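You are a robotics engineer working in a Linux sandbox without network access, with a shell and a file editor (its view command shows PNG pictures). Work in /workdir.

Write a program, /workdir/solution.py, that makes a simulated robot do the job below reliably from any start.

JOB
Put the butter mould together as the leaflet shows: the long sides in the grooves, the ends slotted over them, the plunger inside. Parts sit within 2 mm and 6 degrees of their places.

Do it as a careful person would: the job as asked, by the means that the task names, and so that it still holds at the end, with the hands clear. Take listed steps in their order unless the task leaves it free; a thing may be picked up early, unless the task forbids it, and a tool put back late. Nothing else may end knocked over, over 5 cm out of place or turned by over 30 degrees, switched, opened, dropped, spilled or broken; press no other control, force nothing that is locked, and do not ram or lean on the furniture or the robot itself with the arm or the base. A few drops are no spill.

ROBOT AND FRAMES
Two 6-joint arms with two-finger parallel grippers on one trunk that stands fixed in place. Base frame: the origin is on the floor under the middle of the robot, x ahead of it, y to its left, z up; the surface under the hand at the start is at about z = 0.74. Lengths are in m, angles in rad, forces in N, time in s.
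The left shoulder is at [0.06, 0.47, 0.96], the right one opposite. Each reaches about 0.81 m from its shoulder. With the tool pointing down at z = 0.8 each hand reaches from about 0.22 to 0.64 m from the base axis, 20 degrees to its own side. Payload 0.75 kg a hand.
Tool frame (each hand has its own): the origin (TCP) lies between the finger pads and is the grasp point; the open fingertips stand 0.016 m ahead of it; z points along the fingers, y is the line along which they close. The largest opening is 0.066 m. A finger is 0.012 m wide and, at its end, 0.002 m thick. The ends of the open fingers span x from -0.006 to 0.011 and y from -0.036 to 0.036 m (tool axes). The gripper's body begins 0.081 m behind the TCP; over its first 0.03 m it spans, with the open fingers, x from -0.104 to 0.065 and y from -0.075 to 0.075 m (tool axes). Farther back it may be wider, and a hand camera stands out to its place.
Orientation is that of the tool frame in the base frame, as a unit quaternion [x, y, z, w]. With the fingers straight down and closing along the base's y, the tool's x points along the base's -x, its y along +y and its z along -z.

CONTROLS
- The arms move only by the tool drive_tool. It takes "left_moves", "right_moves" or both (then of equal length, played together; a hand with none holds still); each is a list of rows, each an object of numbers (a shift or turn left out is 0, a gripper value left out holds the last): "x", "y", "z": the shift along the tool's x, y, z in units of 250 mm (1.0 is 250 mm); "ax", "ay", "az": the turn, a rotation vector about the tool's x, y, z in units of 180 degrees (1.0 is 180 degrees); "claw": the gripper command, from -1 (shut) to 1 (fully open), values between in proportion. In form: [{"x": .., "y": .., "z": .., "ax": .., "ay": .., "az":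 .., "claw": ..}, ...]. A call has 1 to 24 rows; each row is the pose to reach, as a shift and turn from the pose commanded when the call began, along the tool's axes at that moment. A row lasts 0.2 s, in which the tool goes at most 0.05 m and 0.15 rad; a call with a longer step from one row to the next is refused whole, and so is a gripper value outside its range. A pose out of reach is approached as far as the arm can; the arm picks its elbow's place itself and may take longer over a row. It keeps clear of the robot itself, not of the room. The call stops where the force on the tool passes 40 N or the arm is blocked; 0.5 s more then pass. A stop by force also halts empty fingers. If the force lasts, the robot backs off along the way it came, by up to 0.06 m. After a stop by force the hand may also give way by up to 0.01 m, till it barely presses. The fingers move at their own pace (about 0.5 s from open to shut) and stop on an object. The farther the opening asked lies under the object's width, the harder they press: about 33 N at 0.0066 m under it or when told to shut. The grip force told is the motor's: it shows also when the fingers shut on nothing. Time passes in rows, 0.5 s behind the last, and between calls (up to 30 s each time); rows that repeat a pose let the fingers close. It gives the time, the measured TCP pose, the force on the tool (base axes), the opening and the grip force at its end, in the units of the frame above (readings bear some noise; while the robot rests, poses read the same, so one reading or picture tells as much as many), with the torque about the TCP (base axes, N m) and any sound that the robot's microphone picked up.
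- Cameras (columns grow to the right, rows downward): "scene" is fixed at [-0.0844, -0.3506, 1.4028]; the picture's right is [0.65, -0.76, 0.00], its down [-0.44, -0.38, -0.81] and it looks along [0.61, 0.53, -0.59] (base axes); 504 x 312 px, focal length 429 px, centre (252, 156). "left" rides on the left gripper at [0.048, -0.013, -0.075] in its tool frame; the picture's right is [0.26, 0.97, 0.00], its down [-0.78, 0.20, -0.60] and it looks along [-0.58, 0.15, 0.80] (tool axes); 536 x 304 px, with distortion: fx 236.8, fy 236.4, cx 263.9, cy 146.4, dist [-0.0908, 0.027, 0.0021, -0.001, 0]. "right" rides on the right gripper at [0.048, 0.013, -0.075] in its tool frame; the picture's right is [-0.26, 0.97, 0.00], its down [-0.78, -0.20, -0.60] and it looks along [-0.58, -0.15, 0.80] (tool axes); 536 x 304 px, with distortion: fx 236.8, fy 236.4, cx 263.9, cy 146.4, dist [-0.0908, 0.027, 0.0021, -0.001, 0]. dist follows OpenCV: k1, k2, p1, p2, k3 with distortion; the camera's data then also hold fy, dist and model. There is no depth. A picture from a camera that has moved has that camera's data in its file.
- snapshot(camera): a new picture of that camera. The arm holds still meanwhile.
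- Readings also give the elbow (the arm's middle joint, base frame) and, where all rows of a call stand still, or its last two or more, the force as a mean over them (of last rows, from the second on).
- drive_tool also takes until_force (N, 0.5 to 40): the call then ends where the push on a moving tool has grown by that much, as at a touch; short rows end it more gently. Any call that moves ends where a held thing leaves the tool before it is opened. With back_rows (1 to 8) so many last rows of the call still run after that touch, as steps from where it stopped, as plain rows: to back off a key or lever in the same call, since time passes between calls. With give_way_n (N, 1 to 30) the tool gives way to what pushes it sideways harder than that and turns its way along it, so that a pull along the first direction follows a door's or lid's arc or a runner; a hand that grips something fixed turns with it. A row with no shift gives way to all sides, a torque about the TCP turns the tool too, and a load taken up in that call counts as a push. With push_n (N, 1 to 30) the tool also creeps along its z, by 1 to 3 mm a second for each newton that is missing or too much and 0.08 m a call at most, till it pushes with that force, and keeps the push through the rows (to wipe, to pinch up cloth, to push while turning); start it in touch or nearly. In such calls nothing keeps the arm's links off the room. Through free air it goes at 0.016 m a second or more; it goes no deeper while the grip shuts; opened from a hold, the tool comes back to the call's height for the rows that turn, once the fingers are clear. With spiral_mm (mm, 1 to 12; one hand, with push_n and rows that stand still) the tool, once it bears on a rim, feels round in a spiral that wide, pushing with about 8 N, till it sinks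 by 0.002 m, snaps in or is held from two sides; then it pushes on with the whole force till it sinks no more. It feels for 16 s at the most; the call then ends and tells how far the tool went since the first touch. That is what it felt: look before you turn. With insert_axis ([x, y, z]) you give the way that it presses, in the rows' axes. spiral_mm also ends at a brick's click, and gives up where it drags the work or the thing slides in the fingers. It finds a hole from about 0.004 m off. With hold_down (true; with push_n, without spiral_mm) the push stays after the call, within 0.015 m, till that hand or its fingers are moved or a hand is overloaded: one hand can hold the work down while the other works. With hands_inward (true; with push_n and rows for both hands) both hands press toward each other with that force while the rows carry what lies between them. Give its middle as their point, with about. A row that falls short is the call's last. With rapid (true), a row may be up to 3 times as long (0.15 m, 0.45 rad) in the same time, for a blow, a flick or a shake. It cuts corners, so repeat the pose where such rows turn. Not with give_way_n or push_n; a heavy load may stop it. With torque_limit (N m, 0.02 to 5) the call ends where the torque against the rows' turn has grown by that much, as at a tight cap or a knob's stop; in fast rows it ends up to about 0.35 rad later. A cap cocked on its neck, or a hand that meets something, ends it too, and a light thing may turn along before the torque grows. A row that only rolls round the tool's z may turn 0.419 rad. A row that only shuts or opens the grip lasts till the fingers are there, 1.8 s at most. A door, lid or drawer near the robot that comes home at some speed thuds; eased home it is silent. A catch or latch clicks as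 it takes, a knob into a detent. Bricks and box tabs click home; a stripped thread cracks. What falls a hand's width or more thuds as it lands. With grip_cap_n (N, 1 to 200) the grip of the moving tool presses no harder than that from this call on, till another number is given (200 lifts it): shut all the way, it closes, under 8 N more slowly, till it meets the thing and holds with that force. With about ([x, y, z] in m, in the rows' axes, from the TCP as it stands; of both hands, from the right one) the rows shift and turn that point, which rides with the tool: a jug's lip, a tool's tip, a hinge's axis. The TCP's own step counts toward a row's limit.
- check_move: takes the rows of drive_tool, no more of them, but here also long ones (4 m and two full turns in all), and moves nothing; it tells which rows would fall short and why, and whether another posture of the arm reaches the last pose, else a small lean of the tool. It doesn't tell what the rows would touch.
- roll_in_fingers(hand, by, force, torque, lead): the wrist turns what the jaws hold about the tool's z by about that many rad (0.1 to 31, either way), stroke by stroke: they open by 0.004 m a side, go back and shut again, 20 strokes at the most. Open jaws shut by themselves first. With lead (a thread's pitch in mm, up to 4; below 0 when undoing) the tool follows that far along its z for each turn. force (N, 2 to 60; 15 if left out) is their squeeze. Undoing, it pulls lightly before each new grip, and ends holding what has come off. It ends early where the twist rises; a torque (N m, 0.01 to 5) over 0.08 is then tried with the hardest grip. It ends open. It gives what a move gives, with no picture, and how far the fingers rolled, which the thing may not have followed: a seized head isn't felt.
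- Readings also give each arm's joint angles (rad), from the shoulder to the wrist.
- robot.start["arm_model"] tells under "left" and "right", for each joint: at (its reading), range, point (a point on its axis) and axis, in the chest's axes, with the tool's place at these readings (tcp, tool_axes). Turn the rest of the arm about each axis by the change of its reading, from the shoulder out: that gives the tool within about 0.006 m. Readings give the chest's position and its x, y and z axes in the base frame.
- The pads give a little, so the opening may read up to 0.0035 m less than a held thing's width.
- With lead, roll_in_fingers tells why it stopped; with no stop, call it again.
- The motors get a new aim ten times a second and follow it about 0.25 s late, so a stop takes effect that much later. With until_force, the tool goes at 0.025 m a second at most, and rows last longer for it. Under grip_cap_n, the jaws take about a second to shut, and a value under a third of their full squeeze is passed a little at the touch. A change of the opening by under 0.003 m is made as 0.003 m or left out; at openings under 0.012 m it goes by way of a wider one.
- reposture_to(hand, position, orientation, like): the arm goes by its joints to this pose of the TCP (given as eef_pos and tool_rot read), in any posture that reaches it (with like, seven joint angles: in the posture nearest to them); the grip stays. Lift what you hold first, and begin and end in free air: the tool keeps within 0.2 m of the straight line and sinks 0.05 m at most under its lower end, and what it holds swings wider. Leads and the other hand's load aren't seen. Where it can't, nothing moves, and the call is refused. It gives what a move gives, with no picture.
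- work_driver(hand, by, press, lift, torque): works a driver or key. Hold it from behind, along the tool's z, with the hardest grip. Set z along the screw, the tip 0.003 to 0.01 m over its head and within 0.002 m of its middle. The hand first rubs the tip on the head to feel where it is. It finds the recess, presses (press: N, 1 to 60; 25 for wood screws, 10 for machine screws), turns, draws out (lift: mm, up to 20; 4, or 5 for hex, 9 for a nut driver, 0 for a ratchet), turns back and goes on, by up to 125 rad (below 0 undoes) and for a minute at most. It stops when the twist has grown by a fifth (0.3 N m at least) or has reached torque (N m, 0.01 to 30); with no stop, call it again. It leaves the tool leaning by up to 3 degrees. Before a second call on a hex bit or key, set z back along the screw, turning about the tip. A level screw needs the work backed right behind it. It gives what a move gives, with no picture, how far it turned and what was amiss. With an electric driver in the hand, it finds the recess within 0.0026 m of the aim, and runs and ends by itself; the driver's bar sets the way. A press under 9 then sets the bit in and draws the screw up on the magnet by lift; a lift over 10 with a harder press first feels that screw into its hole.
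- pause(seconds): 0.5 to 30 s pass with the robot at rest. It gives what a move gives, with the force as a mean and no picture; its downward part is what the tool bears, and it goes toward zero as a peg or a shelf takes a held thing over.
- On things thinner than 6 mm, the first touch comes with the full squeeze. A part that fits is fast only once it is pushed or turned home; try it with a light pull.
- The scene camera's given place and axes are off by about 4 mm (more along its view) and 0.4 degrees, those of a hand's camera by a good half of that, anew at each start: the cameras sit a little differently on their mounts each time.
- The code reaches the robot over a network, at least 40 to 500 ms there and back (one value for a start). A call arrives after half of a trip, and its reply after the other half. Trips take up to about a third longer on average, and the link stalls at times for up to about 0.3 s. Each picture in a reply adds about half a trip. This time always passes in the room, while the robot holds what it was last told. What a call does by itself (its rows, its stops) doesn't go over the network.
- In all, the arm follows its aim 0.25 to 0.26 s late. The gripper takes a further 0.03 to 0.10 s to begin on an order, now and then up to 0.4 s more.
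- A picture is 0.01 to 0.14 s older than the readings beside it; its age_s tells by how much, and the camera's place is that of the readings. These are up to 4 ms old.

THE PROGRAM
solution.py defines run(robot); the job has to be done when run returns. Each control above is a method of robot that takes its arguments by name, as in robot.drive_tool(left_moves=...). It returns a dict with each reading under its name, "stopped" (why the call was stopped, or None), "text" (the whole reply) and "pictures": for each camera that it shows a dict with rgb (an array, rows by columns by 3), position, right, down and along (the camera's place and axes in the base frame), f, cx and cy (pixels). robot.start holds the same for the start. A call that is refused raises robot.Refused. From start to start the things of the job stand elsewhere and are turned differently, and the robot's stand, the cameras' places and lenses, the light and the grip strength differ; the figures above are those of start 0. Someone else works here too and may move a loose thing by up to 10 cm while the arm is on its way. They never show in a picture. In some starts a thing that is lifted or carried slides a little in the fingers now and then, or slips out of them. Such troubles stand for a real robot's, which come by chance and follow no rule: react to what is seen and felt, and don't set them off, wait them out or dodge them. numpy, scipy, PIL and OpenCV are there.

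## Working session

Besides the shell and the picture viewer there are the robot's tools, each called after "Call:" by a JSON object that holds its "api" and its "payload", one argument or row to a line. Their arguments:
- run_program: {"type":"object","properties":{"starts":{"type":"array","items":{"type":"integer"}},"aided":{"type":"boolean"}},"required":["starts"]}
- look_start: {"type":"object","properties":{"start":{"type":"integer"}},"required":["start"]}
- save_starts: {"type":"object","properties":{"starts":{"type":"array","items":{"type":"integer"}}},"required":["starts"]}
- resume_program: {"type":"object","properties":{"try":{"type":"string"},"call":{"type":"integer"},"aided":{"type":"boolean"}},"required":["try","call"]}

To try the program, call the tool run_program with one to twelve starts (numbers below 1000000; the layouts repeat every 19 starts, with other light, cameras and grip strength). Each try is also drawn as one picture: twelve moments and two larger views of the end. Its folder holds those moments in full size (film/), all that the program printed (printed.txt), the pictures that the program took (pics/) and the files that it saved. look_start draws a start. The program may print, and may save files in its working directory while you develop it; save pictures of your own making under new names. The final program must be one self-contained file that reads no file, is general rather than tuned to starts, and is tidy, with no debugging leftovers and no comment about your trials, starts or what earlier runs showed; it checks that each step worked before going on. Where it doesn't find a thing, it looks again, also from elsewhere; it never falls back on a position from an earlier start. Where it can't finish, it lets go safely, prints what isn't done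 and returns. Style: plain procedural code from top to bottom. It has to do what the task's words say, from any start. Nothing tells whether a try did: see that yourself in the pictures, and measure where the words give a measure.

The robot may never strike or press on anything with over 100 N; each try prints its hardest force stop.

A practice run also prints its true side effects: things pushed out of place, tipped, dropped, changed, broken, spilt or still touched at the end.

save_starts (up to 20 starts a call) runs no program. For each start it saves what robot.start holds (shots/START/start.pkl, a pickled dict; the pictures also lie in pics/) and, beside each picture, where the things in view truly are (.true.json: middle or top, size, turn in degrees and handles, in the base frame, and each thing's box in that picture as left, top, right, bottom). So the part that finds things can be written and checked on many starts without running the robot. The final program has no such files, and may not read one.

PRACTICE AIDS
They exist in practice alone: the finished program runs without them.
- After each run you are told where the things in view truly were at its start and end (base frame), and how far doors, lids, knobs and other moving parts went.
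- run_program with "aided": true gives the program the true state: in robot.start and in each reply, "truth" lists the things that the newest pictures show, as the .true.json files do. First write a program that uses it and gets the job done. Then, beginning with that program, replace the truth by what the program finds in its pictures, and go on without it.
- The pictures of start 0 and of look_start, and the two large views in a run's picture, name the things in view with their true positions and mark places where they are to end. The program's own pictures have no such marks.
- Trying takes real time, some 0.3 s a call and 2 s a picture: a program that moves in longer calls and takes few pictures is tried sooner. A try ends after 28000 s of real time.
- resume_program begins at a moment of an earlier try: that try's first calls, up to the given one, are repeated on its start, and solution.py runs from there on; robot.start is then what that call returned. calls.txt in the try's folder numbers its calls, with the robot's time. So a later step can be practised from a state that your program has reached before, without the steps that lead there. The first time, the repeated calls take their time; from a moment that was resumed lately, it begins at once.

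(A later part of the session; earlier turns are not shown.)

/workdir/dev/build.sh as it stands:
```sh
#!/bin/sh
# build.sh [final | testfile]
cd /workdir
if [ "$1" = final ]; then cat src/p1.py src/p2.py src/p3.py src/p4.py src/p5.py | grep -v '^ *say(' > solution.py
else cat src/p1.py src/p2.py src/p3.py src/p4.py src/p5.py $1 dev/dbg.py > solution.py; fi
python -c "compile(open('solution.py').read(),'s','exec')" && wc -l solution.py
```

```bash
cd /workdir && sed -n 620,1060p solution.py
```

```text
        arm["goal"] = arm["aim"] = arm["joints"]
        raise RuntimeError(f"the {arm['hand']} arm was stopped: {reply['stopped']}")


def drive(arm, goals, opening=None):
    """Leads the joints through the goals, one row each, or more where the step is long."""
    hand, aims = arm["hand"], [arm["aim"]]
    for goal in goals:
        arm["side"] = np.where(abs(goal - arm["goal"]) > 0.0002, np.sign(goal - arm["goal"]), arm["side"])
        arm["goal"] = goal
        last, aim = aims[-1], goal + trailing(arm, goal)
        distance, angle = apart(tool_at(hand, last), tool_at(hand, aim))
        count = int(max(distance / 0.035, angle / 0.11, abs(aim - last).max() / 0.12)) + 1
        aims += list(np.linspace(last, aim, count + 1)[1:])
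    grip = {} if opening is None else {"claw": float(2 * opening / WIDEST - 1)}
    for first in range(1, len(aims), 24):
        origin = inv(tool_at(hand, arm["aim"]))
        steps = [to_vector(origin @ tool_at(hand, aim)) / np.repeat([0.25, np.pi], 3) for aim in aims[first:][:24]]
        rows = [dict(zip(("x", "y", "z", "ax", "ay", "az"), step.tolist()), **grip) for step in steps]
        reply = arm["robot"].drive_tool(**{hand + "_moves": rows})
        arm["aim"] = aims[first + len(rows) - 1]
        take_readings(arm, reply)


def straight(arm, start, end, step):
    """Goals along the straight line between two tool poses."""
    vector = to_vector(inv(start) @ end)
    count = int(max(norm(vector[:3]), 0.1 * norm(vector[3:])) / step) + 1
    return [goal_for(arm, start @ from_vector(vector * i / count)) for i in range(1, count + 1)]


def move(arm, *tools, step=15 * MM):
    """Takes the tool through these poses on straight lines."""
    poses = (true_tool(arm, "goal"),) + tools
    drive(arm, [goal for start, end in zip(poses, tools) for goal in straight(arm, start, end, step)])


def raised(tool, height):
    return shift(z=max(height - tool[2, 3], 0)) @ tool


def travel(arm, tool, opening=None):
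    """Up, across over everything on the table, and down to the pose."""
    start, over = true_tool(arm, "goal"), raised(tool, TRAVEL_Z)
    up = straight(arm, start, raised(start, TRAVEL_Z), 25 * MM)
    drive(arm, up + [goal_for(arm, over)] + straight(arm, over, tool, 25 * MM), opening)


def settle(arm, tool, back=(0, 0, 25 * MM), swing=1.0):
    """Comes to the pose from so far back with every joint moving, always the same way, so that friction acts
    the same. At full swing the run-up begins about 15 mm aside."""
    goal = goal_for(arm, tool)
    run_up = goal_for(arm, shift(*back) @ tool) - goal + swing * np.array([20, 9, -20, 25, 15, 30]) * 0.001
    arm["trim"] = np.clip(arm["trim"] + 0.35 * arm["miss"], -0.03, 0.03)
    drive(arm, [goal + run_up * share for share in (1, 1, 1, 0.8, 0.6, 0.45, 0.3, 0.2, 0.1, 0, 0, 0, 0)])
    arm["miss"] = goal - arm["joints"]


def set_fingers(arm, opening):
    """Opens or shuts the fingers with the arm's command left as it is."""
    rows = [{"claw": float(2 * opening / WIDEST - 1)}] * 3
    take_readings(arm, arm["robot"].drive_tool(**{arm["hand"] + "_moves": rows}))


def relax(arm, lift=0.0):
    """Takes the load off a hand that presses on something, without moving it more than by the lift."""
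    arm["goal"], arm["side"] = arm["joints"], np.zeros(6)
    drive(arm, [goal_for(arm, shift(z=lift) @ true_tool(arm)) if lift else arm["joints"]])


def renew_aim(arm):
    """Sends the arm, in free air, to where it is already aimed, so that its command is known exactly again."""
    tool = tool_at(arm["hand"], arm["aim"])
    take_readings(arm, arm["robot"].reposture_to(hand=arm["hand"], position=tool[:3, 3].tolist(),
                                                 orientation=Rotation.from_matrix(tool[:3, :3]).as_quat().tolist()))
    arm["trim"] = arm["miss"] = np.zeros(6)


def park(arm):
    if apart(true_tool(arm), arm["home"])[0] > 0.04:
        travel(arm, arm["home"])
        renew_aim(arm)


# ---------------------------------------------------------------- what is where

def make_things():
    """Each thing's pose is given in the frame of what it is on: the table (None), another thing or a camera.
    A part that is "astray" has fallen or is in the other hand, and may be at any height and tilt."""
    things = {name: {"kind": kind, "on": None, "pose": None} for name, kind in
              (("base", "base"), ("long rack", "block"), ("end rack", "block"), ("plunger", "plunger"))}
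    for kind, (number, side) in product(("long", "end"), ((1, 1), (2, -1))):
        things[f"{kind} {number}"] = {"kind": kind, "on": kind + " rack", "pose": shift(0, side * RACK_Y, RACK_FLOOR)}
    return {name: dict(thing, astray=False, last_seen=None, tries=0, pinches=0) for name, thing in things.items()}


def pose_of(cell, name):
    thing = cell["things"][name]
    if thing["on"] in cell["arms"]:
        return true_camera(cell["arms"][thing["on"]]) @ thing["pose"]
    return thing["pose"] if thing["on"] is None else pose_of(cell, thing["on"]) @ thing["pose"]


def things_on(cell, holder):
    return [name for name, thing in cell["things"].items() if thing["on"] == holder and thing["pose"] is not None]


def put_on(cell, name, holder, pose, astray=False):
    """Notes that the thing is at this pose now, on that holder."""
    if holder in cell["arms"]:
        pose = inv(true_camera(cell["arms"][holder])) @ pose
    elif holder:
        pose = inv(pose_of(cell, holder)) @ pose
    cell["things"][name].update(on=holder, pose=pose, astray=astray)
    drop_anchor(cell["arms"].values(), name)


def drop_anchor(arms, name):
    for arm in arms:
        if arm["anchor"] == name:
            arm["anchor"] = None


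def forget(cell, name):
    """Notes that the thing has to be looked for."""
    thing = cell["things"][name]
    if cell["things"].get(thing["on"], thing)["pose"] is not None:
        thing["last_seen"] = pose_of(cell, name)
    thing.update(on=None, pose=None)


def lose(cell, name):
    """Gives up on a thing that doesn't show as expected: first on what stood on it, the next time on itself."""
    for part in things_on(cell, name) or [name]:
        forget(cell, part)
    drop_anchor(cell["arms"].values(), name)
    raise RuntimeError(f"the {name} isn't as it was")


def lost_parts(cell):
    return [name for name, thing in cell["things"].items()
            if thing["kind"] not in ("base", "block") and thing["pose"] is None and thing["last_seen"] is not None]


def fallen_on_base(cell):
    """The fallen parts that lie where the mould is to be."""
    def in_mould(name):
        points = carry(inv(pose_of(cell, "base")) @ pose_of(cell, name), shape_of(cell, name)["points"])
        return (abs(points[:, :2]) < [80 * MM, 58 * MM]).all(1).any()

    return [name for name in things_on(cell, None) if cell["things"][name]["astray"] and in_mould(name)]


def shape_of(cell, name, without=None):
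    """The thing's shape together with what stands on it."""
    kind = cell["things"][name]["kind"]
    load = [cell["things"][other] for other in things_on(cell, name) if other != without]
    if kind == "base":
        filled = [np.sign(thing["pose"][1, 3]) for thing in load if thing["kind"] == "long"]
        own = base_shape([side * GROOVE_Y for side in (1, -1) if side not in filled])
    else:
        own = SHAPES[kind]
    return join((own, np.eye(4)), *[(SHAPES[thing["kind"]], thing["pose"]) for thing in load])


def bodies_around(cell, name, frame=np.eye(4)):
    """All else that is known, as (shape, pose in that frame)."""
    names = [other for holder in (None, "left", "right") for other in things_on(cell, holder) if other != name]
    return [(shape_of(cell, other, name), inv(frame) @ pose_of(cell, other)) for other in names]


def clearance(cell, name, pose):
    """How far the thing would be, at this pose, from all else that is known."""
    own = cKDTree(carry(pose, shape_of(cell, name)["points"][::5])[:, :2])
    return min((own.query(carry(body, shape["points"][::5])[:, :2])[0].min()
                for shape, body in bodies_around(cell, name)), default=1.0)


def other_arm(cell, arm):
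    return cell["arms"]["right" if arm["hand"] == "left" else "left"]


# ---------------------------------------------------------------- looking

def take_view(cell, arm):
    picture = arm["robot"].snapshot(camera=arm["hand"])["pictures"][arm["hand"]]
    arm["joints"] = joints_for(arm["hand"], camera_pose(picture) @ inv(arm["mount"]))
    kept = np.ones(24)
    kept[PLAY] = play_kept(arm, arm["joints"])
    arm["errors"] *= kept
    arm["spread"] *= np.outer(kept, kept)
    arm["spread"][PLAY, PLAY] += spread_of(PLAY_SPREAD) * (1.1 - kept[PLAY] ** 2)
    arm["seen_at"] = arm["joints"]
    view, other = make_view(picture), other_arm(cell, arm)
    hide_fingers(view, inv(true_mount(arm)), arm["opening"])
    if apart(true_tool(arm), true_tool(other))[0] < 0.18:
        hide_fingers(view, inv(true_camera(arm)) @ true_tool(other), other["opening"], 20)
    return view


def loosen(cell, arm, name, distance, angle):
    """Lets the arm's next measurements find the thing about that far from where it was."""
    if arm["anchor"] != name:
        arm["spread"][ANCHOR], arm["spread"][:, ANCHOR], arm["anchor"] = 0, 0, name
        arm["spread"][ANCHOR, ANCHOR] = spread_of(0, 0, 0.2 * MM, 0.05 * DEG, 0.05 * DEG, 0)
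    free = cell["things"][name]["astray"]
    arm["spread"][ANCHOR, ANCHOR] += spread_of(distance, distance, free * distance, [free * angle] * 2, angle)


def expected_sight(arm, errors, pose):
    """The thing's pose in the camera's frame, given the arm's errors, and how it changes with each of them."""
    def sight(errors):
        tool = tool_at(arm["hand"], arm["joints"] + errors[OFFSET] + errors[PLAY])
        return inv(tool @ arm["mount"] @ from_vector(errors[MOUNT])) @ pose @ from_vector(errors[ANCHOR])

    seen = sight(errors)
    return seen, np.array([to_vector(inv(seen) @ sight(errors + nudge)) for nudge in 1e-6 * np.eye(24)]).T / 1e-6


def calibrate(arm, thing, fit):
    """A Kalman update of the arm's errors and of the thing's pose from where the picture shows the thing."""
    errors = arm["errors"]
    for _ in range(3):
        seen, slope = expected_sight(arm, errors, thing["pose"])
        spread = slope @ arm["spread"] @ slope.T
        gain = arm["spread"] @ slope.T @ inv(spread)
        errors = arm["errors"] + gain @ (to_vector(inv(seen) @ fit["pose"]) + slope @ (errors - arm["errors"]))
    rest = np.eye(24) - gain @ slope
    arm["spread"] = rest @ arm["spread"] @ rest.T + gain @ fit["spread"] @ gain.T
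    pose = thing["pose"] @ from_vector(errors[ANCHOR])
    thing["pose"] = pose if thing["astray"] else pose @ shift(z=TABLE_Z - pose[2, 3])
    arm["errors"] = np.r_[errors[:ANCHOR.start], np.zeros(6)]


def centre_fingers(arm, point):
    """A Kalman update of the camera's mount from a point, in the camera's frame, midway between the fingers."""
    def aside(errors):
        return carry(arm["mount"] @ from_vector(errors[MOUNT]), point)[1]

    slope = np.array([aside(arm["errors"] + nudge) - aside(arm["errors"]) for nudge in 1e-6 * np.eye(24)]) / 1e-6
    gain = arm["spread"] @ slope / (slope @ arm["spread"] @ slope + (0.2 * MM) ** 2)
    gain[ANCHOR] = 0
    arm["errors"] = arm["errors"] - gain * aside(arm["errors"])
    rest = np.eye(24) - np.outer(gain, slope)
    arm["spread"] = rest @ arm["spread"] @ rest.T + np.outer(gain, gain) * (0.2 * MM) ** 2


def fit_thing(cell, arm, view, name, start=None):
    """Fits a thing with all that stands on it. While fallen parts may cover the base, only its outline counts."""
    if name == "base" and lost_parts(cell) + fallen_on_base(cell):
        view = dict(view, valid=view["valid"] & grow(view["table"], 14))
    guess, slope = expected_sight(arm, arm["errors"], cell["things"][name]["pose"])
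    spread = slope @ arm["spread"] @ slope.T
    fit = fit_edges(view, shape_of(cell, name), guess, spread, bodies_around(cell, name, true_camera(arm)),
                    start=start)
    off = to_vector(inv(guess) @ fit["pose"])
    fit["surprise"] = np.sqrt(off @ inv(spread) @ off)
    fit["merit"] = fit["match"] * (fit["support"] > 20 and fit["surprise"] < 5)
    return fit


def sight(cell, arm, view, name):
    """Measures a thing on the table in this view, also if it has been moved. Tells whether it was found."""
    thing, camera, shape = cell["things"][name], true_camera(arm), shape_of(cell, name)
    drop_anchor([other_arm(cell, arm)], name)
    if arm["anchor"] != name:
        loosen(cell, arm, name, 8 * MM, (4 if thing["astray"] else 2) * DEG)
    before, spread, others = thing["pose"], arm["spread"].copy(), bodies_around(cell, name, camera)
    fit = fit_thing(cell, arm, view, name)
    if fit["merit"] < 0.87:
        near = search_near(view, camera, colour_evidence(view, others), shape, before, np.arange(-12, 13, 4) * DEG, 50)
        fit = max(fit, fit_thing(cell, arm, view, name, inv(camera) @ near[1]), key=lambda fit: fit["merit"])
    if fit["merit"] < 0.8:
        loosen(cell, arm, name, *((20 * MM, 15 * DEG) if thing["astray"] else (0.2, 1.0)))
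        rest = shift(*-carry(before, middle_of(shape))[:2], -TABLE_Z) @ before
        for _, pose in [near] + search_table(view, camera, shape, others, rest)[:2]:
            thing["pose"] = pose if pose[:3, 0] @ before[:3, 0] > 0 else pose @ HALF_TURN
            elsewhere = fit_thing(cell, arm, view, name)
            if elsewhere["merit"] > max(0.75, fit["merit"] + 0.1):
                fit = elsewhere
                break
        else:
            thing["pose"], arm["spread"] = before, spread
    if fit["merit"] > 0.55:
        calibrate(arm, thing, fit)
    return fit["merit"] > 0.55


def measure_part(cell, arm, view, name, spread, slides, pivot=np.eye(4)):
    """Fits one part by itself, in the camera's frame: where it should be or, if that is clearly better, after one
    of the slides. The spread and the slides are given in the pivot's frame."""
    camera, shape = true_camera(arm), SHAPES[cell["things"][name]["kind"]]
    expected, others = inv(camera) @ pose_of(cell, name), bodies_around(cell, name, camera)
    axes = np.kron(np.eye(2), pivot[:3, :3])
    axes[:3, 3:] = np.cross(pivot[:3, 3], pivot[:3, :3].T).T
    stay = fit_edges(view, shape, expected, axes @ spread @ axes.T, others, (5, 4, 3, 2.5))
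    if stay["even"] < 0.87:
        loose = axes @ (spread + spread_of(1.5 * MM, 0, 4 * MM, 0.5 * DEG, 3 * DEG, 0.3 * DEG)) @ axes.T
        best = max((fit_edges(view, shape, expected @ pivot @ slide @ inv(pivot), loose, others) for slide in slides),
                   key=lambda fit: fit["even"])
        if best["even"] > max(stay["even"] + 0.15, 0.75) and best["support"] > stay["support"]:
            return dict(best, slid=True)
    return dict(stay, slid=False)


def search_upright(cell, view, camera, name, least_match=0.75):
    """Looks in this view for a thing that stands anywhere on the table. Tells whether it was found."""
    shape, others, last = shape_of(cell, name), bodies_around(cell, name, camera), cell["things"][name]["last_seen"]
    for score, pose in search_table(view, camera, shape, others)[:2]:
        reach = max(3, 4 * MM * view["focal"] / norm(pose[:3, 3] - camera[:3, 3]))
        fit = fit_edges(view, shape, inv(camera) @ pose, spread_of(0.01, 0.01, 0.003, 0.02, 0.02, 0.1), others,
                        (reach, reach, 3, 2.5, 2))
        if score > 0.35 and fit["match"] > least_match:
            pose, known = camera @ fit["pose"], 0 if last is None else yaw_of(last)
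            put_on(cell, name, None, on_table(*pose[:2, 3], known + wrap(yaw_of(pose) - known, np.pi)))
            return True
    return False


def ways_to_lie(kind):
    """How a fallen part may have come to rest: (roll, pitch, height of its foot)."""
    if kind == "plunger":
        ways = [(0, 0, 0), (102, 0, 0), (0, 118, 0), (25, 0, 0), (0, 20, 0), (75, 0, 0), (0, 0, 22), (102, 0, 22),
                (0, 0, 72), (20, 0, 55), (0, 15, 55)]
    else:
        ways = [(90, 0, 0), (90, 0, 22), (90, 0, 72), (90, 15, 0), (90, -15, 0), (0, 0, 8), (0, 15, 8), (30, 0, 0),
                (60, 0, 0), (120, 0, 0), (150, 0, 0)]
    return [resting(SHAPES[kind], turn("y", pitch * DEG) @ turn("x", roll * DEG), height * MM)
            for roll, pitch, height in ways]


def toppled(kind, pose):
    """Where a board that stood at this pose lies if it has fallen over on the base. No colour shows it there."""
    flat = resting(SHAPES[kind], turn("x", np.pi / 2), BASE_TOP)
    spot = on_table(*pose[:2, 3], yaw_of(pose))
    return [spot @ shift(y=y * MM) @ flat for y in range(-45, 46, 10) if kind != "plunger"]


def search_astray(cell, view, camera, name):
    """Looks in this view for a part that may lie anywhere and anyhow. Tells whether it was found."""
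    kind = cell["things"][name]["kind"]
    shape, others = SHAPES[kind], bodies_around(cell, name, camera)
    starts = [item for rest in ways_to_lie(kind) for item in search_table(view, camera, shape, others, rest)[:2]]
    starts = [pose for score, pose in starts if score > 0.3]
    for thing in cell["things"].values():
        if thing["kind"] == kind and thing["last_seen"] is not None:
            starts += [thing["last_seen"]] + toppled(kind, thing["last_seen"])
    overturn = shift(*middle_of(shape)) @ turn("x", np.pi) @ shift(*-middle_of(shape))
    evidence, found = colour_evidence(view, others), []
    for start, flip in product(starts, [np.eye(4)] if kind == "plunger" else [np.eye(4), overturn]):
        fit = {"pose": inv(camera) @ start @ flip}
        for reaches in ((10, 10, 7, 5), (5, 4, 3, 2.5)):
            fit = fit_edges(view, shape, fit["pose"], spread_of([10 * MM] * 3, [10 * DEG] * 3), others, reaches)
        pose = camera @ fit["pose"]
        foot = heights(shape, pose).min() - TABLE_Z
        rests = abs(foot) < 10 * MM or (0 < foot < 0.09 and clearance(cell, name, pose) < 30 * MM)
        buried = inside(carry(fit["pose"], (shape["points"] + middle_of(shape)) / 2), others).mean() > 0.4
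        if rests and not buried and fit["even"] > 0.65 and fit["support"] > 20:
            colours = slide_shape(view, evidence, shape, fit["pose"], 1)[0]
            found.append((fit["even"] + fit["match"] + colours + min(fit["support"], 60) / 100, pose))
    if found:
        put_on(cell, name, None, max(found, key=lambda item: item[0])[1], astray=True)
    return bool(found)


def survey(cell, names):
    """Looks for these things with the scene camera."""
    for arm in cell["arms"].values():
        park(arm)
    picture = cell["robot"].snapshot(camera="scene")["pictures"]["scene"]
    view = make_view(picture)
    for name in names:
        search_upright(cell, view, camera_pose(picture), name, 0.55)


def facing(arm, pose):
    """The pose, or the same turned by half, whichever has its x axis toward the arm's shoulder."""
    return pose if pose[:2, 0] @ (SHOULDER[arm["hand"]] - pose[:3, 3])[:2] > 0 else pose @ HALF_TURN


def reaches(arm, tool, rise=0.0):
    return norm(wrist_of(arm["hand"], shift(z=rise) @ tool)) < REACH


def strain(arm, tool):
    """How near the pose takes the arm to the end of its reach or of a wrist joint's range: 1 at the very end."""
    roll, bend, spin = joints_for(arm["hand"], tool)[3:]
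    out = norm(wrist_of(arm["hand"], tool))
    return max(abs(out - 0.39) / (REACH - 0.39), abs(roll) / 2.8, abs(bend - 1.2) / 0.9, abs(spin) / 2.8)


def viewpoint(arm, point, heading, distance):
    """A tool pose that shows the point clear of the fingers, from the heading's side as far as the arm allows."""
    x, y, _ = SHOULDER[arm["hand"]] - point
    for share in (1, 0.75, 0.5, 0.25, 0):
        for lean in np.arange(0, 46 - 30 * share, 5) * DEG:
            tool = turn("z", np.arctan2(y, x) + share * wrap(heading - np.arctan2(y, x))) @ POINT_DOWN
            tool = tool @ turn("y", -lean)
            tool[:3, 3] = point - carry(tool @ arm["mount"], distance * np.array([0, -0.18, 0.984]))
            if reaches(arm, tool):
                return tool
    return tool


def view_from_above(cell, arm, point, distance, swing=0.0):
    """Takes a picture of the point, from the shoulder's side or so far round from there."""
    x, y, _ = SHOULDER[arm["hand"]] - point
    laden = bool(things_on(cell, arm["hand"]))
    park(other_arm(cell, arm))
    travel(arm, viewpoint(arm, point, np.arctan2(y, x) + swing, max(distance, 0.31 * laden)), None if laden else WIDEST)
    return take_view(cell, arm)


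def nearest_arm(cell, point):
    return cell["arms"]["left" if point[1] > 0 else "right"]


def locate(cell, name):
    """If the thing's place isn't known, looks for it where it was last and then all over the table."""
    thing = cell["things"][name]
    search = search_upright if thing["kind"] in ("base", "block") else search_astray
    stops = [(x, y, 0.36, 0) for x, y in ((0.5, 0.15), (0.52, 0.55), (0.55, -0.15), (0.34, 0.3), (0.34, -0.05),
                                          (0.6, 0.35), (0.34, 0.62))]
    if thing["last_seen"] is not None:
        stops = [(*thing["last_seen"][:2, 3], 0.28, swing) for swing in (0, 0.9, -0.9)] + stops
    for x, y, distance, swing in stops:
        if thing["pose"] is None:
            arm = nearest_arm(cell, (x, y))
            view = view_from_above(cell, arm, np.array([x, y, TABLE_Z]), distance, swing)
            search(cell, view, true_camera(arm), name)
    if thing["pose"] is None:
        raise RuntimeError(f"the {name} wasn't found")


def look_at(cell, arm, name):
    """Measures a thing with the hand's camera and gives the view. Looks again, also from elsewhere, if need be."""
    for swing, distance in ((0, 0.24), (0.7, 0.3), (-0.7, 0.3), (0, 0.24)):
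        expected = carry(pose_of(cell, name), middle_of(shape_of(cell, name)))
        view = view_from_above(cell, arm, expected, distance, swing)
        found = sight(cell, arm, view, name)
        if found and norm(carry(pose_of(cell, name), middle_of(shape_of(cell, name))) - expected) < 20 * MM:
```

```bash
cd /workdir && sed -n 1060,1465p solution.py
```

```text
        if found and norm(carry(pose_of(cell, name), middle_of(shape_of(cell, name))) - expected) < 20 * MM:
            return view
    return lose(cell, name)


# ---------------------------------------------------------------- choosing a grip

GRIPS = {"long": shift(20 * MM, 0, LONG_HEIGHT - 18 * MM), "end": shift(z=END_HEIGHT - 18 * MM),
         "plunger": shift(z=71 * MM)}
# What the fingers span when they take a part from its top, and from its side.
WIDTHS = {"long": (THICK, LONG_HEIGHT), "end": (THICK, END_HEIGHT), "plunger": (KNOB, STEM)}
# Where the base or a draining block is held to draw it: middle, width and gripping height of the strip between a
# groove and the outer side, or of the long side that stands in that groove.
HANDLES = {"base": (53.1 * MM, 28.8 * MM, 33 * MM), "block": (41.8 * MM, 16.5 * MM, 29 * MM),
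           "long": (GROOVE_Y, THICK, 57 * MM)}


def list_grips(kind):
    """The ways to take a part, the best first, as (cost, the tool's pose in the part's frame). The tool leans
    where the arm's reach calls for it. Grips from the side are for a part that has fallen."""
    if kind == "plunger":
        spins = [turn("z", angle * DEG) for angle in range(0, 360, 15)]
        tops = [(0.16 * (abs(spin[0, 0]) > 0.01), spin @ GRIPS[kind]) for spin in spins]
        sides = [spin @ shift(0, -3 * MM, 36 * MM) @ turn("x", -np.pi / 2) @ ACROSS for spin in spins]
    else:
        spins, (usual, _, height) = (np.eye(4), HALF_TURN), GRIPS[kind][:3, 3]
        tops = [(0.7 * (x != usual) + abs(x - usual), spin @ shift(x, 0, height))
                for spin, x in product(spins, MM * np.array([0, 20, -20, 38, -38]))]
        sides = [spin @ shift(x, 2 * MM, WIDTHS[kind][1] / 2) @ turn("x", -np.pi / 2)
                 for spin, x in product(spins, MM * np.array([17, -17, 43, -43]))]
    grips = []
    for lean in np.arange(0, 37, 3) * DEG:
        tool = POINT_DOWN @ turn("y", -lean)
        grips += [(cost + lean, top @ tool) for cost, top in tops]
        grips += [(2 + lean + 10 * norm(tips[:2, 3]), tips @ spin @ tool @ shift(z=-FINGERTIP))
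                  for tips, spin in product(sides, (np.eye(4), HALF_TURN))]
    return sorted(grips, key=lambda item: item[0])


ALL_GRIPS = {kind: list_grips(kind) for kind in GRIPS}


def from_side(grip):
    return grip[2, 2] > -0.68


def width_at(kind, grip):
    return WIDTHS[kind][int(from_side(grip))]


def opening_for(kind, grip):
    return min(width_at(kind, grip) + 23 * MM, WIDEST)


def toward_shoulder(arm, tool):
    """The cosine of the angle, seen from above, between the tool's x axis and the way to the shoulder."""
    way = (SHOULDER[arm["hand"]] - tool[:3, 3])[:2]
    return tool[:2, 0] @ way / norm(way)


def plan_part_grip(arm, kind, pose, bodies=()):
    """The best (cost, grip) with which the arm gets at the part without touching the bodies; or (inf, None)."""
    for cost, grip in ALL_GRIPS[kind]:
        tool = pose @ grip
        steep, turned = -tool[2, 2], toward_shoulder(arm, tool)
        if (steep > np.cos(50 * DEG) and turned >= 0 and reaches(arm, tool, 30 * MM) and strain(arm, tool) < 1
                and not collides(hand_points(tool, opening_for(kind, grip)), bodies)):
            return cost, grip
    return np.inf, None


def plan_grip(arm, pose, grip, most=36 * DEG):
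    """The tool's pose at a grip on an upright thing, leaning as little as the arm's reach allows; or None."""
    for lean in np.arange(0, most + DEG, 3 * DEG):
        tool = inv(pose) @ facing(arm, pose) @ grip @ POINT_DOWN @ turn("y", -lean)
        if reaches(arm, pose @ tool, 30 * MM):
            return tool
    return None


def best_hand(cell, name):
    """The arm that gets at the part best, and its grip, which is None if there is no way. A part that comes up
    on its side has to change hands, and is wanted in the left."""
    kind, pose, bodies = cell["things"][name]["kind"], pose_of(cell, name), bodies_around(cell, name)
    left, right = (plan_part_grip(arm, kind, pose, bodies) for arm in cell["arms"].values())
    if right[1] is None:
        return cell["arms"]["left"] if left[1] is not None else nearest_arm(cell, pose[:3, 3]), left[1]
    if right[0] + (-0.2 if from_side(right[1]) else 0.28) < left[0]:
        return cell["arms"]["right"], right[1]
    return cell["arms"]["left"], left[1]


def grip_on(cell, arm, name):
    """The tool's pose in the frame of the part that it holds."""
    return inv(true_mount(arm) @ cell["things"][name]["pose"])


# ---------------------------------------------------------------- handling the things

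def close_in(cell, arm, name, grip, opening, sideways=1.5 * MM):
    """Brings the open hand to the grip on a thing, measuring the thing again on the way."""
    planned = pose_of(cell, name)
    travel(arm, planned @ grip @ shift(z=-65 * MM), opening)
    for attempt in range(12):
        if not sight(cell, arm, take_view(cell, arm), name) or apart(pose_of(cell, name), planned)[0] > 12 * MM:
            raise RuntimeError(f"the {name} has moved")
        target = pose_of(cell, name) @ grip
        off = to_vector(inv(target) @ true_tool(arm)) / (1 + 0.1 * attempt)
        if norm(off[:3]) < 2 * MM and abs(off[1]) < sideways and norm(off[3:]) < 1.2 * DEG:
            return
        settle(arm, target, -60 * MM * target[:3, 2], 0.5)
    raise RuntimeError(f"the hand didn't get to its place at the {name}")


def shut_on(arm, name, width):
    set_fingers(arm, 0)
    if abs(arm["opening"] - width) > 4.5 * MM:
        raise RuntimeError(f"the fingers missed the {name}")


def let_go(arm, opening):
    relax(arm)
    set_fingers(arm, opening)
    move(arm, true_tool(arm, "goal") @ shift(z=-55 * MM), step=10 * MM)


def holds(arm):
    return arm["opening"] > 5 * MM


def view_with(cell, arm, name):
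    """A view from the hand that should be holding the part."""
    if not holds(arm):
        raise RuntimeError(f"the {name} isn't in the fingers")
    return take_view(cell, arm)


def check_hold(cell, arm, view, name, fresh=False):
    """Measures the part in the fingers if the grip is fresh or the part has slid. Tells whether it was seen."""
    spread = spread_of([0.3 * MM] * 3, 0.3 * DEG, 0.2 * DEG, 0.3 * DEG)
    if fresh:
        spread += spread_of([MM] * 3, 0, DEG, 0) + spread_of(0, 0, 0, 0.7 * DEG, 0, 4 * DEG) * (name == "plunger")
    for others in ([(0, 0)], [(-8, 0), (8, 0), (0, -6), (0, 6)]):
        slides = [shift(x * MM, 0, z * MM) @ turn("y", pitch * DEG) for x, pitch in others for z in range(-4, 21, 4)]
        fit = measure_part(cell, arm, view, name, spread, slides, grip_on(cell, arm, name))
        if fit["even"] > 0.6:
            if fresh or fit["slid"]:
                cell["things"][name]["pose"] = fit["pose"]
            return True
    return False


def grasp(cell, arm, name, grip, pose):
    """Shuts the fingers on the part at that pose. They centre it, and square up a board."""
    off = to_vector(inv(true_tool(arm)) @ pose @ grip)
    off[[1] if name == "plunger" else [1, 3, 5]] = 0
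    shut_on(arm, name, width_at(cell["things"][name]["kind"], grip))
    put_on(cell, name, arm["hand"], true_tool(arm) @ from_vector(off) @ inv(grip))
    cell["things"][name].update(tries=0, pinches=0)


def lift(cell, arm, name):
    """Lifts the part that has just been grasped, and measures how it sits in the fingers."""
    move(arm, shift(z=40 * MM) @ true_tool(arm, "goal"), step=8 * MM)
    seen, grip = check_hold(cell, arm, view_with(cell, arm, name), name, fresh=True), grip_on(cell, arm, name)
    if seen and name != "plunger" and not from_side(grip):
        centre_fingers(arm, carry(cell["things"][name]["pose"], grip[:3, 3] * [1, 0, 1]))


def pick_up(cell, arm, name, grip):
    """Takes the part with the tool at this pose in its frame. At a part on its side the fingertips feel their
    way down to what it lies on."""
    thing = cell["things"][name]
    target = (thing["pose"] if thing["on"] else np.eye(4)) @ grip
    if from_side(grip):
        close_in(cell, arm, thing["on"] or name, target @ shift(z=-7 * MM), opening_for(thing["kind"], grip), 0.8 * MM)
        move(arm, true_tool(arm, "goal") @ shift(z=17 * MM), step=2 * MM)
        relax(arm)
    else:
        close_in(cell, arm, thing["on"] or name, target, opening_for(thing["kind"], grip))
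    grasp(cell, arm, name, grip, pose_of(cell, name))
    lift(cell, arm, name)


def drag(cell, arm, name, fits, farthest, widest_turn):
    """Takes hold of the base or a draining block and draws it, as little as will do, to where fits(pose)."""
    pose, kind = pose_of(cell, name), cell["things"][name]["kind"]
    side = np.sign(pose[:2, 1] @ (SHOULDER[arm["hand"]] - pose[:3, 3])[:2])
    if kind == "base" and any(side * cell["things"][part]["pose"][1, 3] > 0.02 for part in things_on(cell, name)):
        kind = "long"
    middle, width, height = HANDLES[kind]
    handle = shift(y=middle * side)
    grips = (plan_grip(arm, pose @ handle, shift(along, 0, height), most)
             for along, most in ((0, 0), (20 * MM, 0), (30 * MM, 36 * DEG)))
    grip = next((handle @ grip for grip in grips if grip is not None), None)
    x, y, _ = SHOULDER[arm["hand"]] - pose[:3, 3]
    room = min(clearance(cell, name, pose) - 2 * MM, 25 * MM)
    moves = product(np.arange(0, farthest + MM, 10 * MM), np.arange(-60, 61, 20) * DEG,
                    np.arange(-widest_turn, widest_turn + DEG, 5 * DEG))
    for far, way, twist in sorted(moves, key=lambda move: move[0] + 0.002 * abs(move[1]) + 0.1 * abs(move[2])):
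        step = far * np.array([np.cos(np.arctan2(y, x) + way), np.sin(np.arctan2(y, x) + way)])
        path = [shift(*step * share) @ pose @ turn("z", twist * share) for share in (0.25, 0.5, 0.75, 1)]
        if grip is not None and fits(path[-1]) and min(clearance(cell, name, spot) for spot in path) > room:
            break
    else:
        raise RuntimeError(f"the {name} can't be brought within reach")
    opening = width + (23 * MM if kind == "long" else 7 * MM)
    close_in(cell, arm, name, grip, opening)
    move(arm, true_tool(arm, "goal") @ shift(z=3 * MM), step=MM)
    shut_on(arm, name, width)
    held = inv(true_tool(arm)) @ pose_of(cell, name)
    move(arm, path[-1] @ inv(pose) @ true_tool(arm, "goal"), step=8 * MM)
    pose = true_tool(arm) @ held
    cell["things"][name]["pose"] = on_table(*pose[:2, 3], yaw_of(pose))
    loosen(cell, arm, name, 5 * MM, 2 * DEG)
    let_go(arm, opening)


def pull_clear(cell, arm, name):
    """Sets the shut fingertips on a fallen part that can't be gripped, and draws it toward open table."""
    shape, pose = shape_of(cell, name), pose_of(cell, name)
    middle = carry(pose, middle_of(shape))
    top = 1 - cast(np.array([[0, 0, 1.0]]), [(shape, inv(shift(*middle[:2], 1) @ POINT_DOWN) @ pose)])[0][0]
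    crowd = np.vstack([carry(body, other["points"]) for other, body in bodies_around(cell, name)])

    def unease(step):
        far = norm(middle + step - SHOULDER[arm["hand"]])
        return (np.exp(-norm((crowd - middle - step)[:, :2], axis=1) / 0.04).mean() + 10 * max(far - 0.5, 0) ** 2
                + 10 * max(0.33 - middle[0] - step[0], 0) ** 2)

    step = min((turn("z", way * DEG)[:3, 0] * 60 * MM for way in range(0, 360, 20)), key=unease)
    x, y, _ = SHOULDER[arm["hand"]] - middle
    spot = shift(*middle[:2], max(top, middle[2])) @ turn("z", np.arctan2(y, x))
    grip = plan_grip(arm, spot, np.eye(4), 45 * DEG)
    if grip is None:
        raise RuntimeError(f"the {name} is out of reach")
    tool = spot @ grip @ shift(z=-FINGERTIP)
    travel(arm, shift(z=25 * MM) @ tool, 0)
    move(arm, shift(z=-7 * MM) @ tool, shift(z=-10 * MM) @ shift(*step) @ tool, step=5 * MM)
    move(arm, shift(z=50 * MM) @ true_tool(arm, "goal"))
    forget(cell, name)


def free_spot(cell, arm, name, rest):
    """The roomiest spot where the arm can set its part down, resting like this, for the left hand to take."""
    grip, again = grip_on(cell, arm, name), GRIPS[cell["things"][name]["kind"]] @ POINT_DOWN
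    spots = []
    for x, y, swing in product(np.arange(0.30, 0.47, 0.02), np.arange(-0.1, 0.7, 0.025), (0, 0.6, -0.6)):
        heading = np.arctan2(SHOULDER[arm["hand"]][1] - y, SHOULDER[arm["hand"]][0] - x)
        spot = on_table(x, y, heading + swing - yaw_of(rest @ grip))
        if reaches(arm, spot @ rest @ grip, 0.06) and reaches(cell["arms"]["left"], spot @ again, 0.1):
            effort = 0.01 * abs(swing) + 0.02 * norm((spot - true_tool(arm))[:2, 3]) + 0.3 * max(0.36 - x, 0)
            spots.append((min(clearance(cell, name, spot @ rest), 0.07) - effort, spot @ rest))
    if not spots:
        raise RuntimeError(f"there is no spot to put the {name} on")
    return max(spots, key=lambda item: item[0])[1]


def put_down(cell, arm, name):
    """Stands the held part on the table, or lays it there if it is held from its side, and lets go of it."""
    kind, grip = cell["things"][name]["kind"], grip_on(cell, arm, name)
    rest = resting(SHAPES[kind], POINT_DOWN @ inv(grip)) if from_side(grip) else np.eye(4)
    spot = free_spot(cell, arm, name, rest)
    park(other_arm(cell, arm))
    travel(arm, shift(z=40 * MM) @ spot @ grip)
    check_hold(cell, arm, view_with(cell, arm, name), name)
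    settle(arm, shift(z=5 * MM) @ spot @ grip_on(cell, arm, name))
    move(arm, shift(z=-10 * MM) @ true_tool(arm, "goal"), step=2 * MM)
    pose = pose_of(cell, name)
    put_on(cell, name, None, pose if from_side(grip) else on_table(*pose[:2, 3], yaw_of(pose)), from_side(grip))
    let_go(arm, min(width_at(kind, grip) + 30 * MM, WIDEST))


def free_hands(cell):
    for arm in cell["arms"].values():
        for name in things_on(cell, arm["hand"]):
            put_down(cell, arm, name)


def plan_meeting(giver, taker, kind, held):
    """The part's pose and the taker's grip for a change of hands, with the two tools in a V between the arms."""
    busy = cKDTree(hand_points(held, width_at(kind, held)))
    plans = []
    for cost, grip in ALL_GRIPS[kind]:
        gap = busy.query(hand_points(grip, opening_for(kind, grip)))[0].min() if grip[2, 2] < -0.999 else 0
        for x, y, swing, tilt in product((0.34, 0.4), (-0.05, 0, 0.05), (-0.6, -0.3, 0, 0.3, 0.6), (-0.2, 0, 0.2)):
            if gap > 3 * MM:
                frame = turn("z", swing - np.sign(SHOULDER[giver["hand"]][1]) * np.pi / 2) @ turn("y", tilt)
                ways = np.array([held[:3, 2] - grip[:3, 2], -held[:3, 2] - grip[:3, 2]])
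                pose = from_vector(np.r_[0, 0, 0, Rotation.align_vectors(frame[:3, [0, 2]].T, ways)[0].as_rotvec()])
                pose = shift(x, y, 0.9) @ pose @ shift(*-grip[:3, 3])
                worst = max(strain(giver, pose @ held), strain(taker, pose @ grip),
                            strain(taker, pose @ grip @ shift(z=-0.14)))
                plans.append((max(worst, 0.8) + 0.1 * (worst + cost) - 20 * min(gap, 12 * MM), worst, pose, grip))
    plans = [plan for plan in plans if plan[1] < 1]
    return min(plans, key=lambda plan: plan[0])[2:] if plans else None


def hand_over(cell, giver, name):
    """Passes a part that is held from its side to the other hand, which takes it by its top."""
    taker, thing = other_arm(cell, giver), cell["things"][name]
    plan = plan_meeting(giver, taker, thing["kind"], grip_on(cell, giver, name))
    if plan is None:
        return put_down(cell, giver, name)
    pose, grip = plan
    opening, held = opening_for(thing["kind"], grip), thing["pose"]
    look_at(cell, taker, "base")
    park(taker)
    travel(giver, pose @ grip_on(cell, giver, name))
    put_on(cell, name, None, pose_of(cell, name), astray=True)
    try:
        travel(taker, thing["pose"] @ grip @ shift(z=-0.14), opening)
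        if not sight(cell, taker, take_view(cell, taker), name):
            raise RuntimeError(f"the {name} wasn't seen in the other hand")
        close_in(cell, taker, name, grip, opening)
    finally:
        pose = thing["pose"]
        thing.update(on=giver["hand"], pose=held, astray=False)
    grasp(cell, taker, name, grip, pose)
    let_go(giver, WIDEST)
    move(giver, true_tool(giver, "goal") @ shift(z=-60 * MM))
    park(giver)
    lift(cell, taker, name)


def find_on_block(cell, arm, view, name):
    """Notes how far a board has slid along its slot. One that leans in there counts as fallen."""
    thing = cell["things"][name]
    slides = [shift(x * MM) @ turn("x", roll * DEG) for x in range(-18, 19, 6) for roll in (0, -10, 10)]
    fit = measure_part(cell, arm, view, name, spread_of(MM, MM, 0.5 * MM, DEG, 0.3 * DEG, 0.5 * DEG), slides)
    pose = true_camera(arm) @ fit["pose"]
    if fit["even"] > 0.75 and pose[2, 2] < np.cos(5 * DEG):
        put_on(cell, name, None, pose, astray=True)
    elif fit["slid"]:
        thing["pose"] = thing["pose"] @ shift((inv(pose_of(cell, name)) @ pose)[0, 3])


def take(cell, name):
    """Picks the part up with the hand that gets at it best; if none does, draws it or its block to a better spot."""
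    thing = cell["things"][name]
    thing["tries"] += 1
    if thing["tries"] % 4 == 0:
        forget(cell, name)
    kind, holder = thing["kind"], thing["on"] or name
    free_hands(cell)
    locate(cell, holder)
    arm = best_hand(cell, name)[0]
    view = look_at(cell, arm, holder)
    if thing["on"] == kind + " rack":
        find_on_block(cell, arm, view, name)
    if thing["astray"]:
        for other in things_on(cell, None):
            if other != name and norm((pose_of(cell, other) - thing["pose"])[:2, 3]) < 0.17:
                sight(cell, arm, view, other)
    grip = plan_part_grip(arm, kind, pose_of(cell, name), bodies_around(cell, name))[1]
    if grip is not None:
        pick_up(cell, arm, name, grip)
    elif thing["on"] == kind + " rack":
        drag(cell, arm, holder, lambda spot: plan_part_grip(arm, kind, spot @ thing["pose"])[0] < 31 * DEG,
             40 * MM, 20 * DEG)
    elif best_hand(cell, name)[1] is None:
        pull_clear(cell, arm, name)


def sits_well(cell, name):
    """Whether the left hand holds the part at the usual spot, deep enough, and nearly straight down."""
    thing = cell["things"][name]
    if thing["on"] != "left":
        return False
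    grip, usual = grip_on(cell, cell["arms"]["left"], name), GRIPS[thing["kind"]]
    return (grip[2, 2] < -np.cos(25 * DEG) and grip[2, 3] < usual[2, 3] + 15 * MM
            and abs(grip[0, 3] * np.sign(grip[0, 0]) - usual[0, 3]) < 12 * MM)


def fetch(cell, name):
    """Gets the part into the left hand, by way of the other hand and the table if the first grip won't do."""
    for _ in range(10):
        arm = cell["arms"].get(cell["things"][name]["on"])
        if sits_well(cell, name):
            return
        if arm is None:
            take(cell, name)
        elif from_side(grip_on(cell, arm, name)):
            hand_over(cell, arm, name)
        else:
            put_down(cell, arm, name)
    raise RuntimeError(f"the {name} didn't come into the left hand")


# ---------------------------------------------------------------- putting the mould together

PLACES = {"long": [shift(0, side * GROOVE_Y, BASE_TOP - GROOVE_DEPTH) for side in (1, -1)],
          "end": [shift(side * NOTCH_X, 0, BASE_TOP) @ ACROSS for side in (1, -1)],
          "plunger": [shift(z=BASE_TOP)]}
# How far above its place a part meets what it goes into, and below which height it is caught in there.
MOUTHS = {"long": GROOVE_DEPTH, "end": 53 * MM, "plunger": 53 * MM}
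CAUGHT = {"long": 5 * MM, "end": 48 * MM, "plunger": 45 * MM}
# Between which heights an end's notches and the long sides' notches run into each other.
ENGAGING = (22 * MM, 29.5 * MM)
# How far a part may be out of line before it is lowered: along it, across it, and turned.
ALLOWED = {"long": np.array([0.6 * MM, 0.35 * MM, 0.25 * DEG]), "end": np.array([0.6 * MM, 0.5 * MM, 0.4 * DEG]),
           "plunger": np.array([0.4 * MM, 0.6 * MM, 0.4 * DEG])}
# Between which heights a part is measured again on its way down: an end just before its notches engage.
LOOK_AGAIN = {"long": (0, 0), "end": (29 * MM, 37 * MM), "plunger": (6 * MM, 13 * MM)}
APPROACH = [((60 * MM, 70 * MM, travel), (50 * MM, 20 * MM, settle)),
            ((130 * MM, 50 * MM, travel), (40 * MM, 22 * MM, settle))]
```

```bash
cd /workdir && python - <<'E'
import re
p='src/p1.py'; s=open(p).read(); open(p,'w').write(s.rstrip('\n')+'\n')
for n in (2,3,4,5):
    p=f'src/p{n}.py'; s=open(p).read(); open(p,'w').write('\n\n'+s.strip('\n')+'\n')
E
dev/build.sh final && grep -n -B3 "^# -----" solution.py | cat -A | cut -c1-90 | head -70; python - <<'E'
import re
s=open('/workdir/solution.py').read()
print('triple blank', len(re.findall(r'\n\n\n\n',s)), 'maxlen', max(map(len,s.split('\n'))))
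for w in ('say','fmt','truth','open(','pickle','start 0','trial'): print(w, s.count(w))
E
rm -rf dev/src_040; cp -r src dev/src_040; cp solution.py dev/final_040.py; md5sum solution.py
```

```text
1857 solution.py
18-TABLE_Z = 0.74$
19-$
20-$
21:# ---------------------------------------------------------------- poses$
--$
77-POINT_DOWN = turn("x", np.pi)$
78-$
79-$
80:# ---------------------------------------------------------------- shapes of the things
--$
217-    return points[:, 2].min() < TABLE_Z - 2 * MM or inside(points, bodies).any()$
218-$
219-$
220:# ---------------------------------------------------------------- pictures$
--$
344-    return depth, stuff, face$
345-$
346-$
347:# ---------------------------------------------------------------- fitting a shape's e
--$
441-            "match": np.average(agrees > 0, weights=outline), "even": np.average(agree
442-$
443-$
444:# ---------------------------------------------------------------- finding a shape by 
--$
518-    return sorted(found, key=lambda item: -item[0])$
519-$
520-$
521:# ---------------------------------------------------------------- the arms$
--$
701-        renew_aim(arm)$
702-$
703-$
704:# ---------------------------------------------------------------- what is where$
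--$
799-    return cell["arms"]["right" if arm["hand"] == "left" else "left"]$
800-$
801-$
802:# ---------------------------------------------------------------- looking$
--$
1062-    return lose(cell, name)$
1063-$
1064-$
1065:# ---------------------------------------------------------------- choosing a grip$
--$
1154-    return inv(true_mount(arm) @ cell["things"][name]["pose"])$
1155-$
1156-$
1157:# ---------------------------------------------------------------- handling the thing
--$
1446-    raise RuntimeError(f"the {name} didn't come into the left hand")$
1447-$
1448-$
1449:# ---------------------------------------------------------------- putting the mould 
triple blank 0 maxlen 120
say 0
fmt 0
truth 0
open( 0
pickle 0
start 0 0
trial 0
c5d8b5ed26dee50ac134f1406cecafa4  solution.py
```

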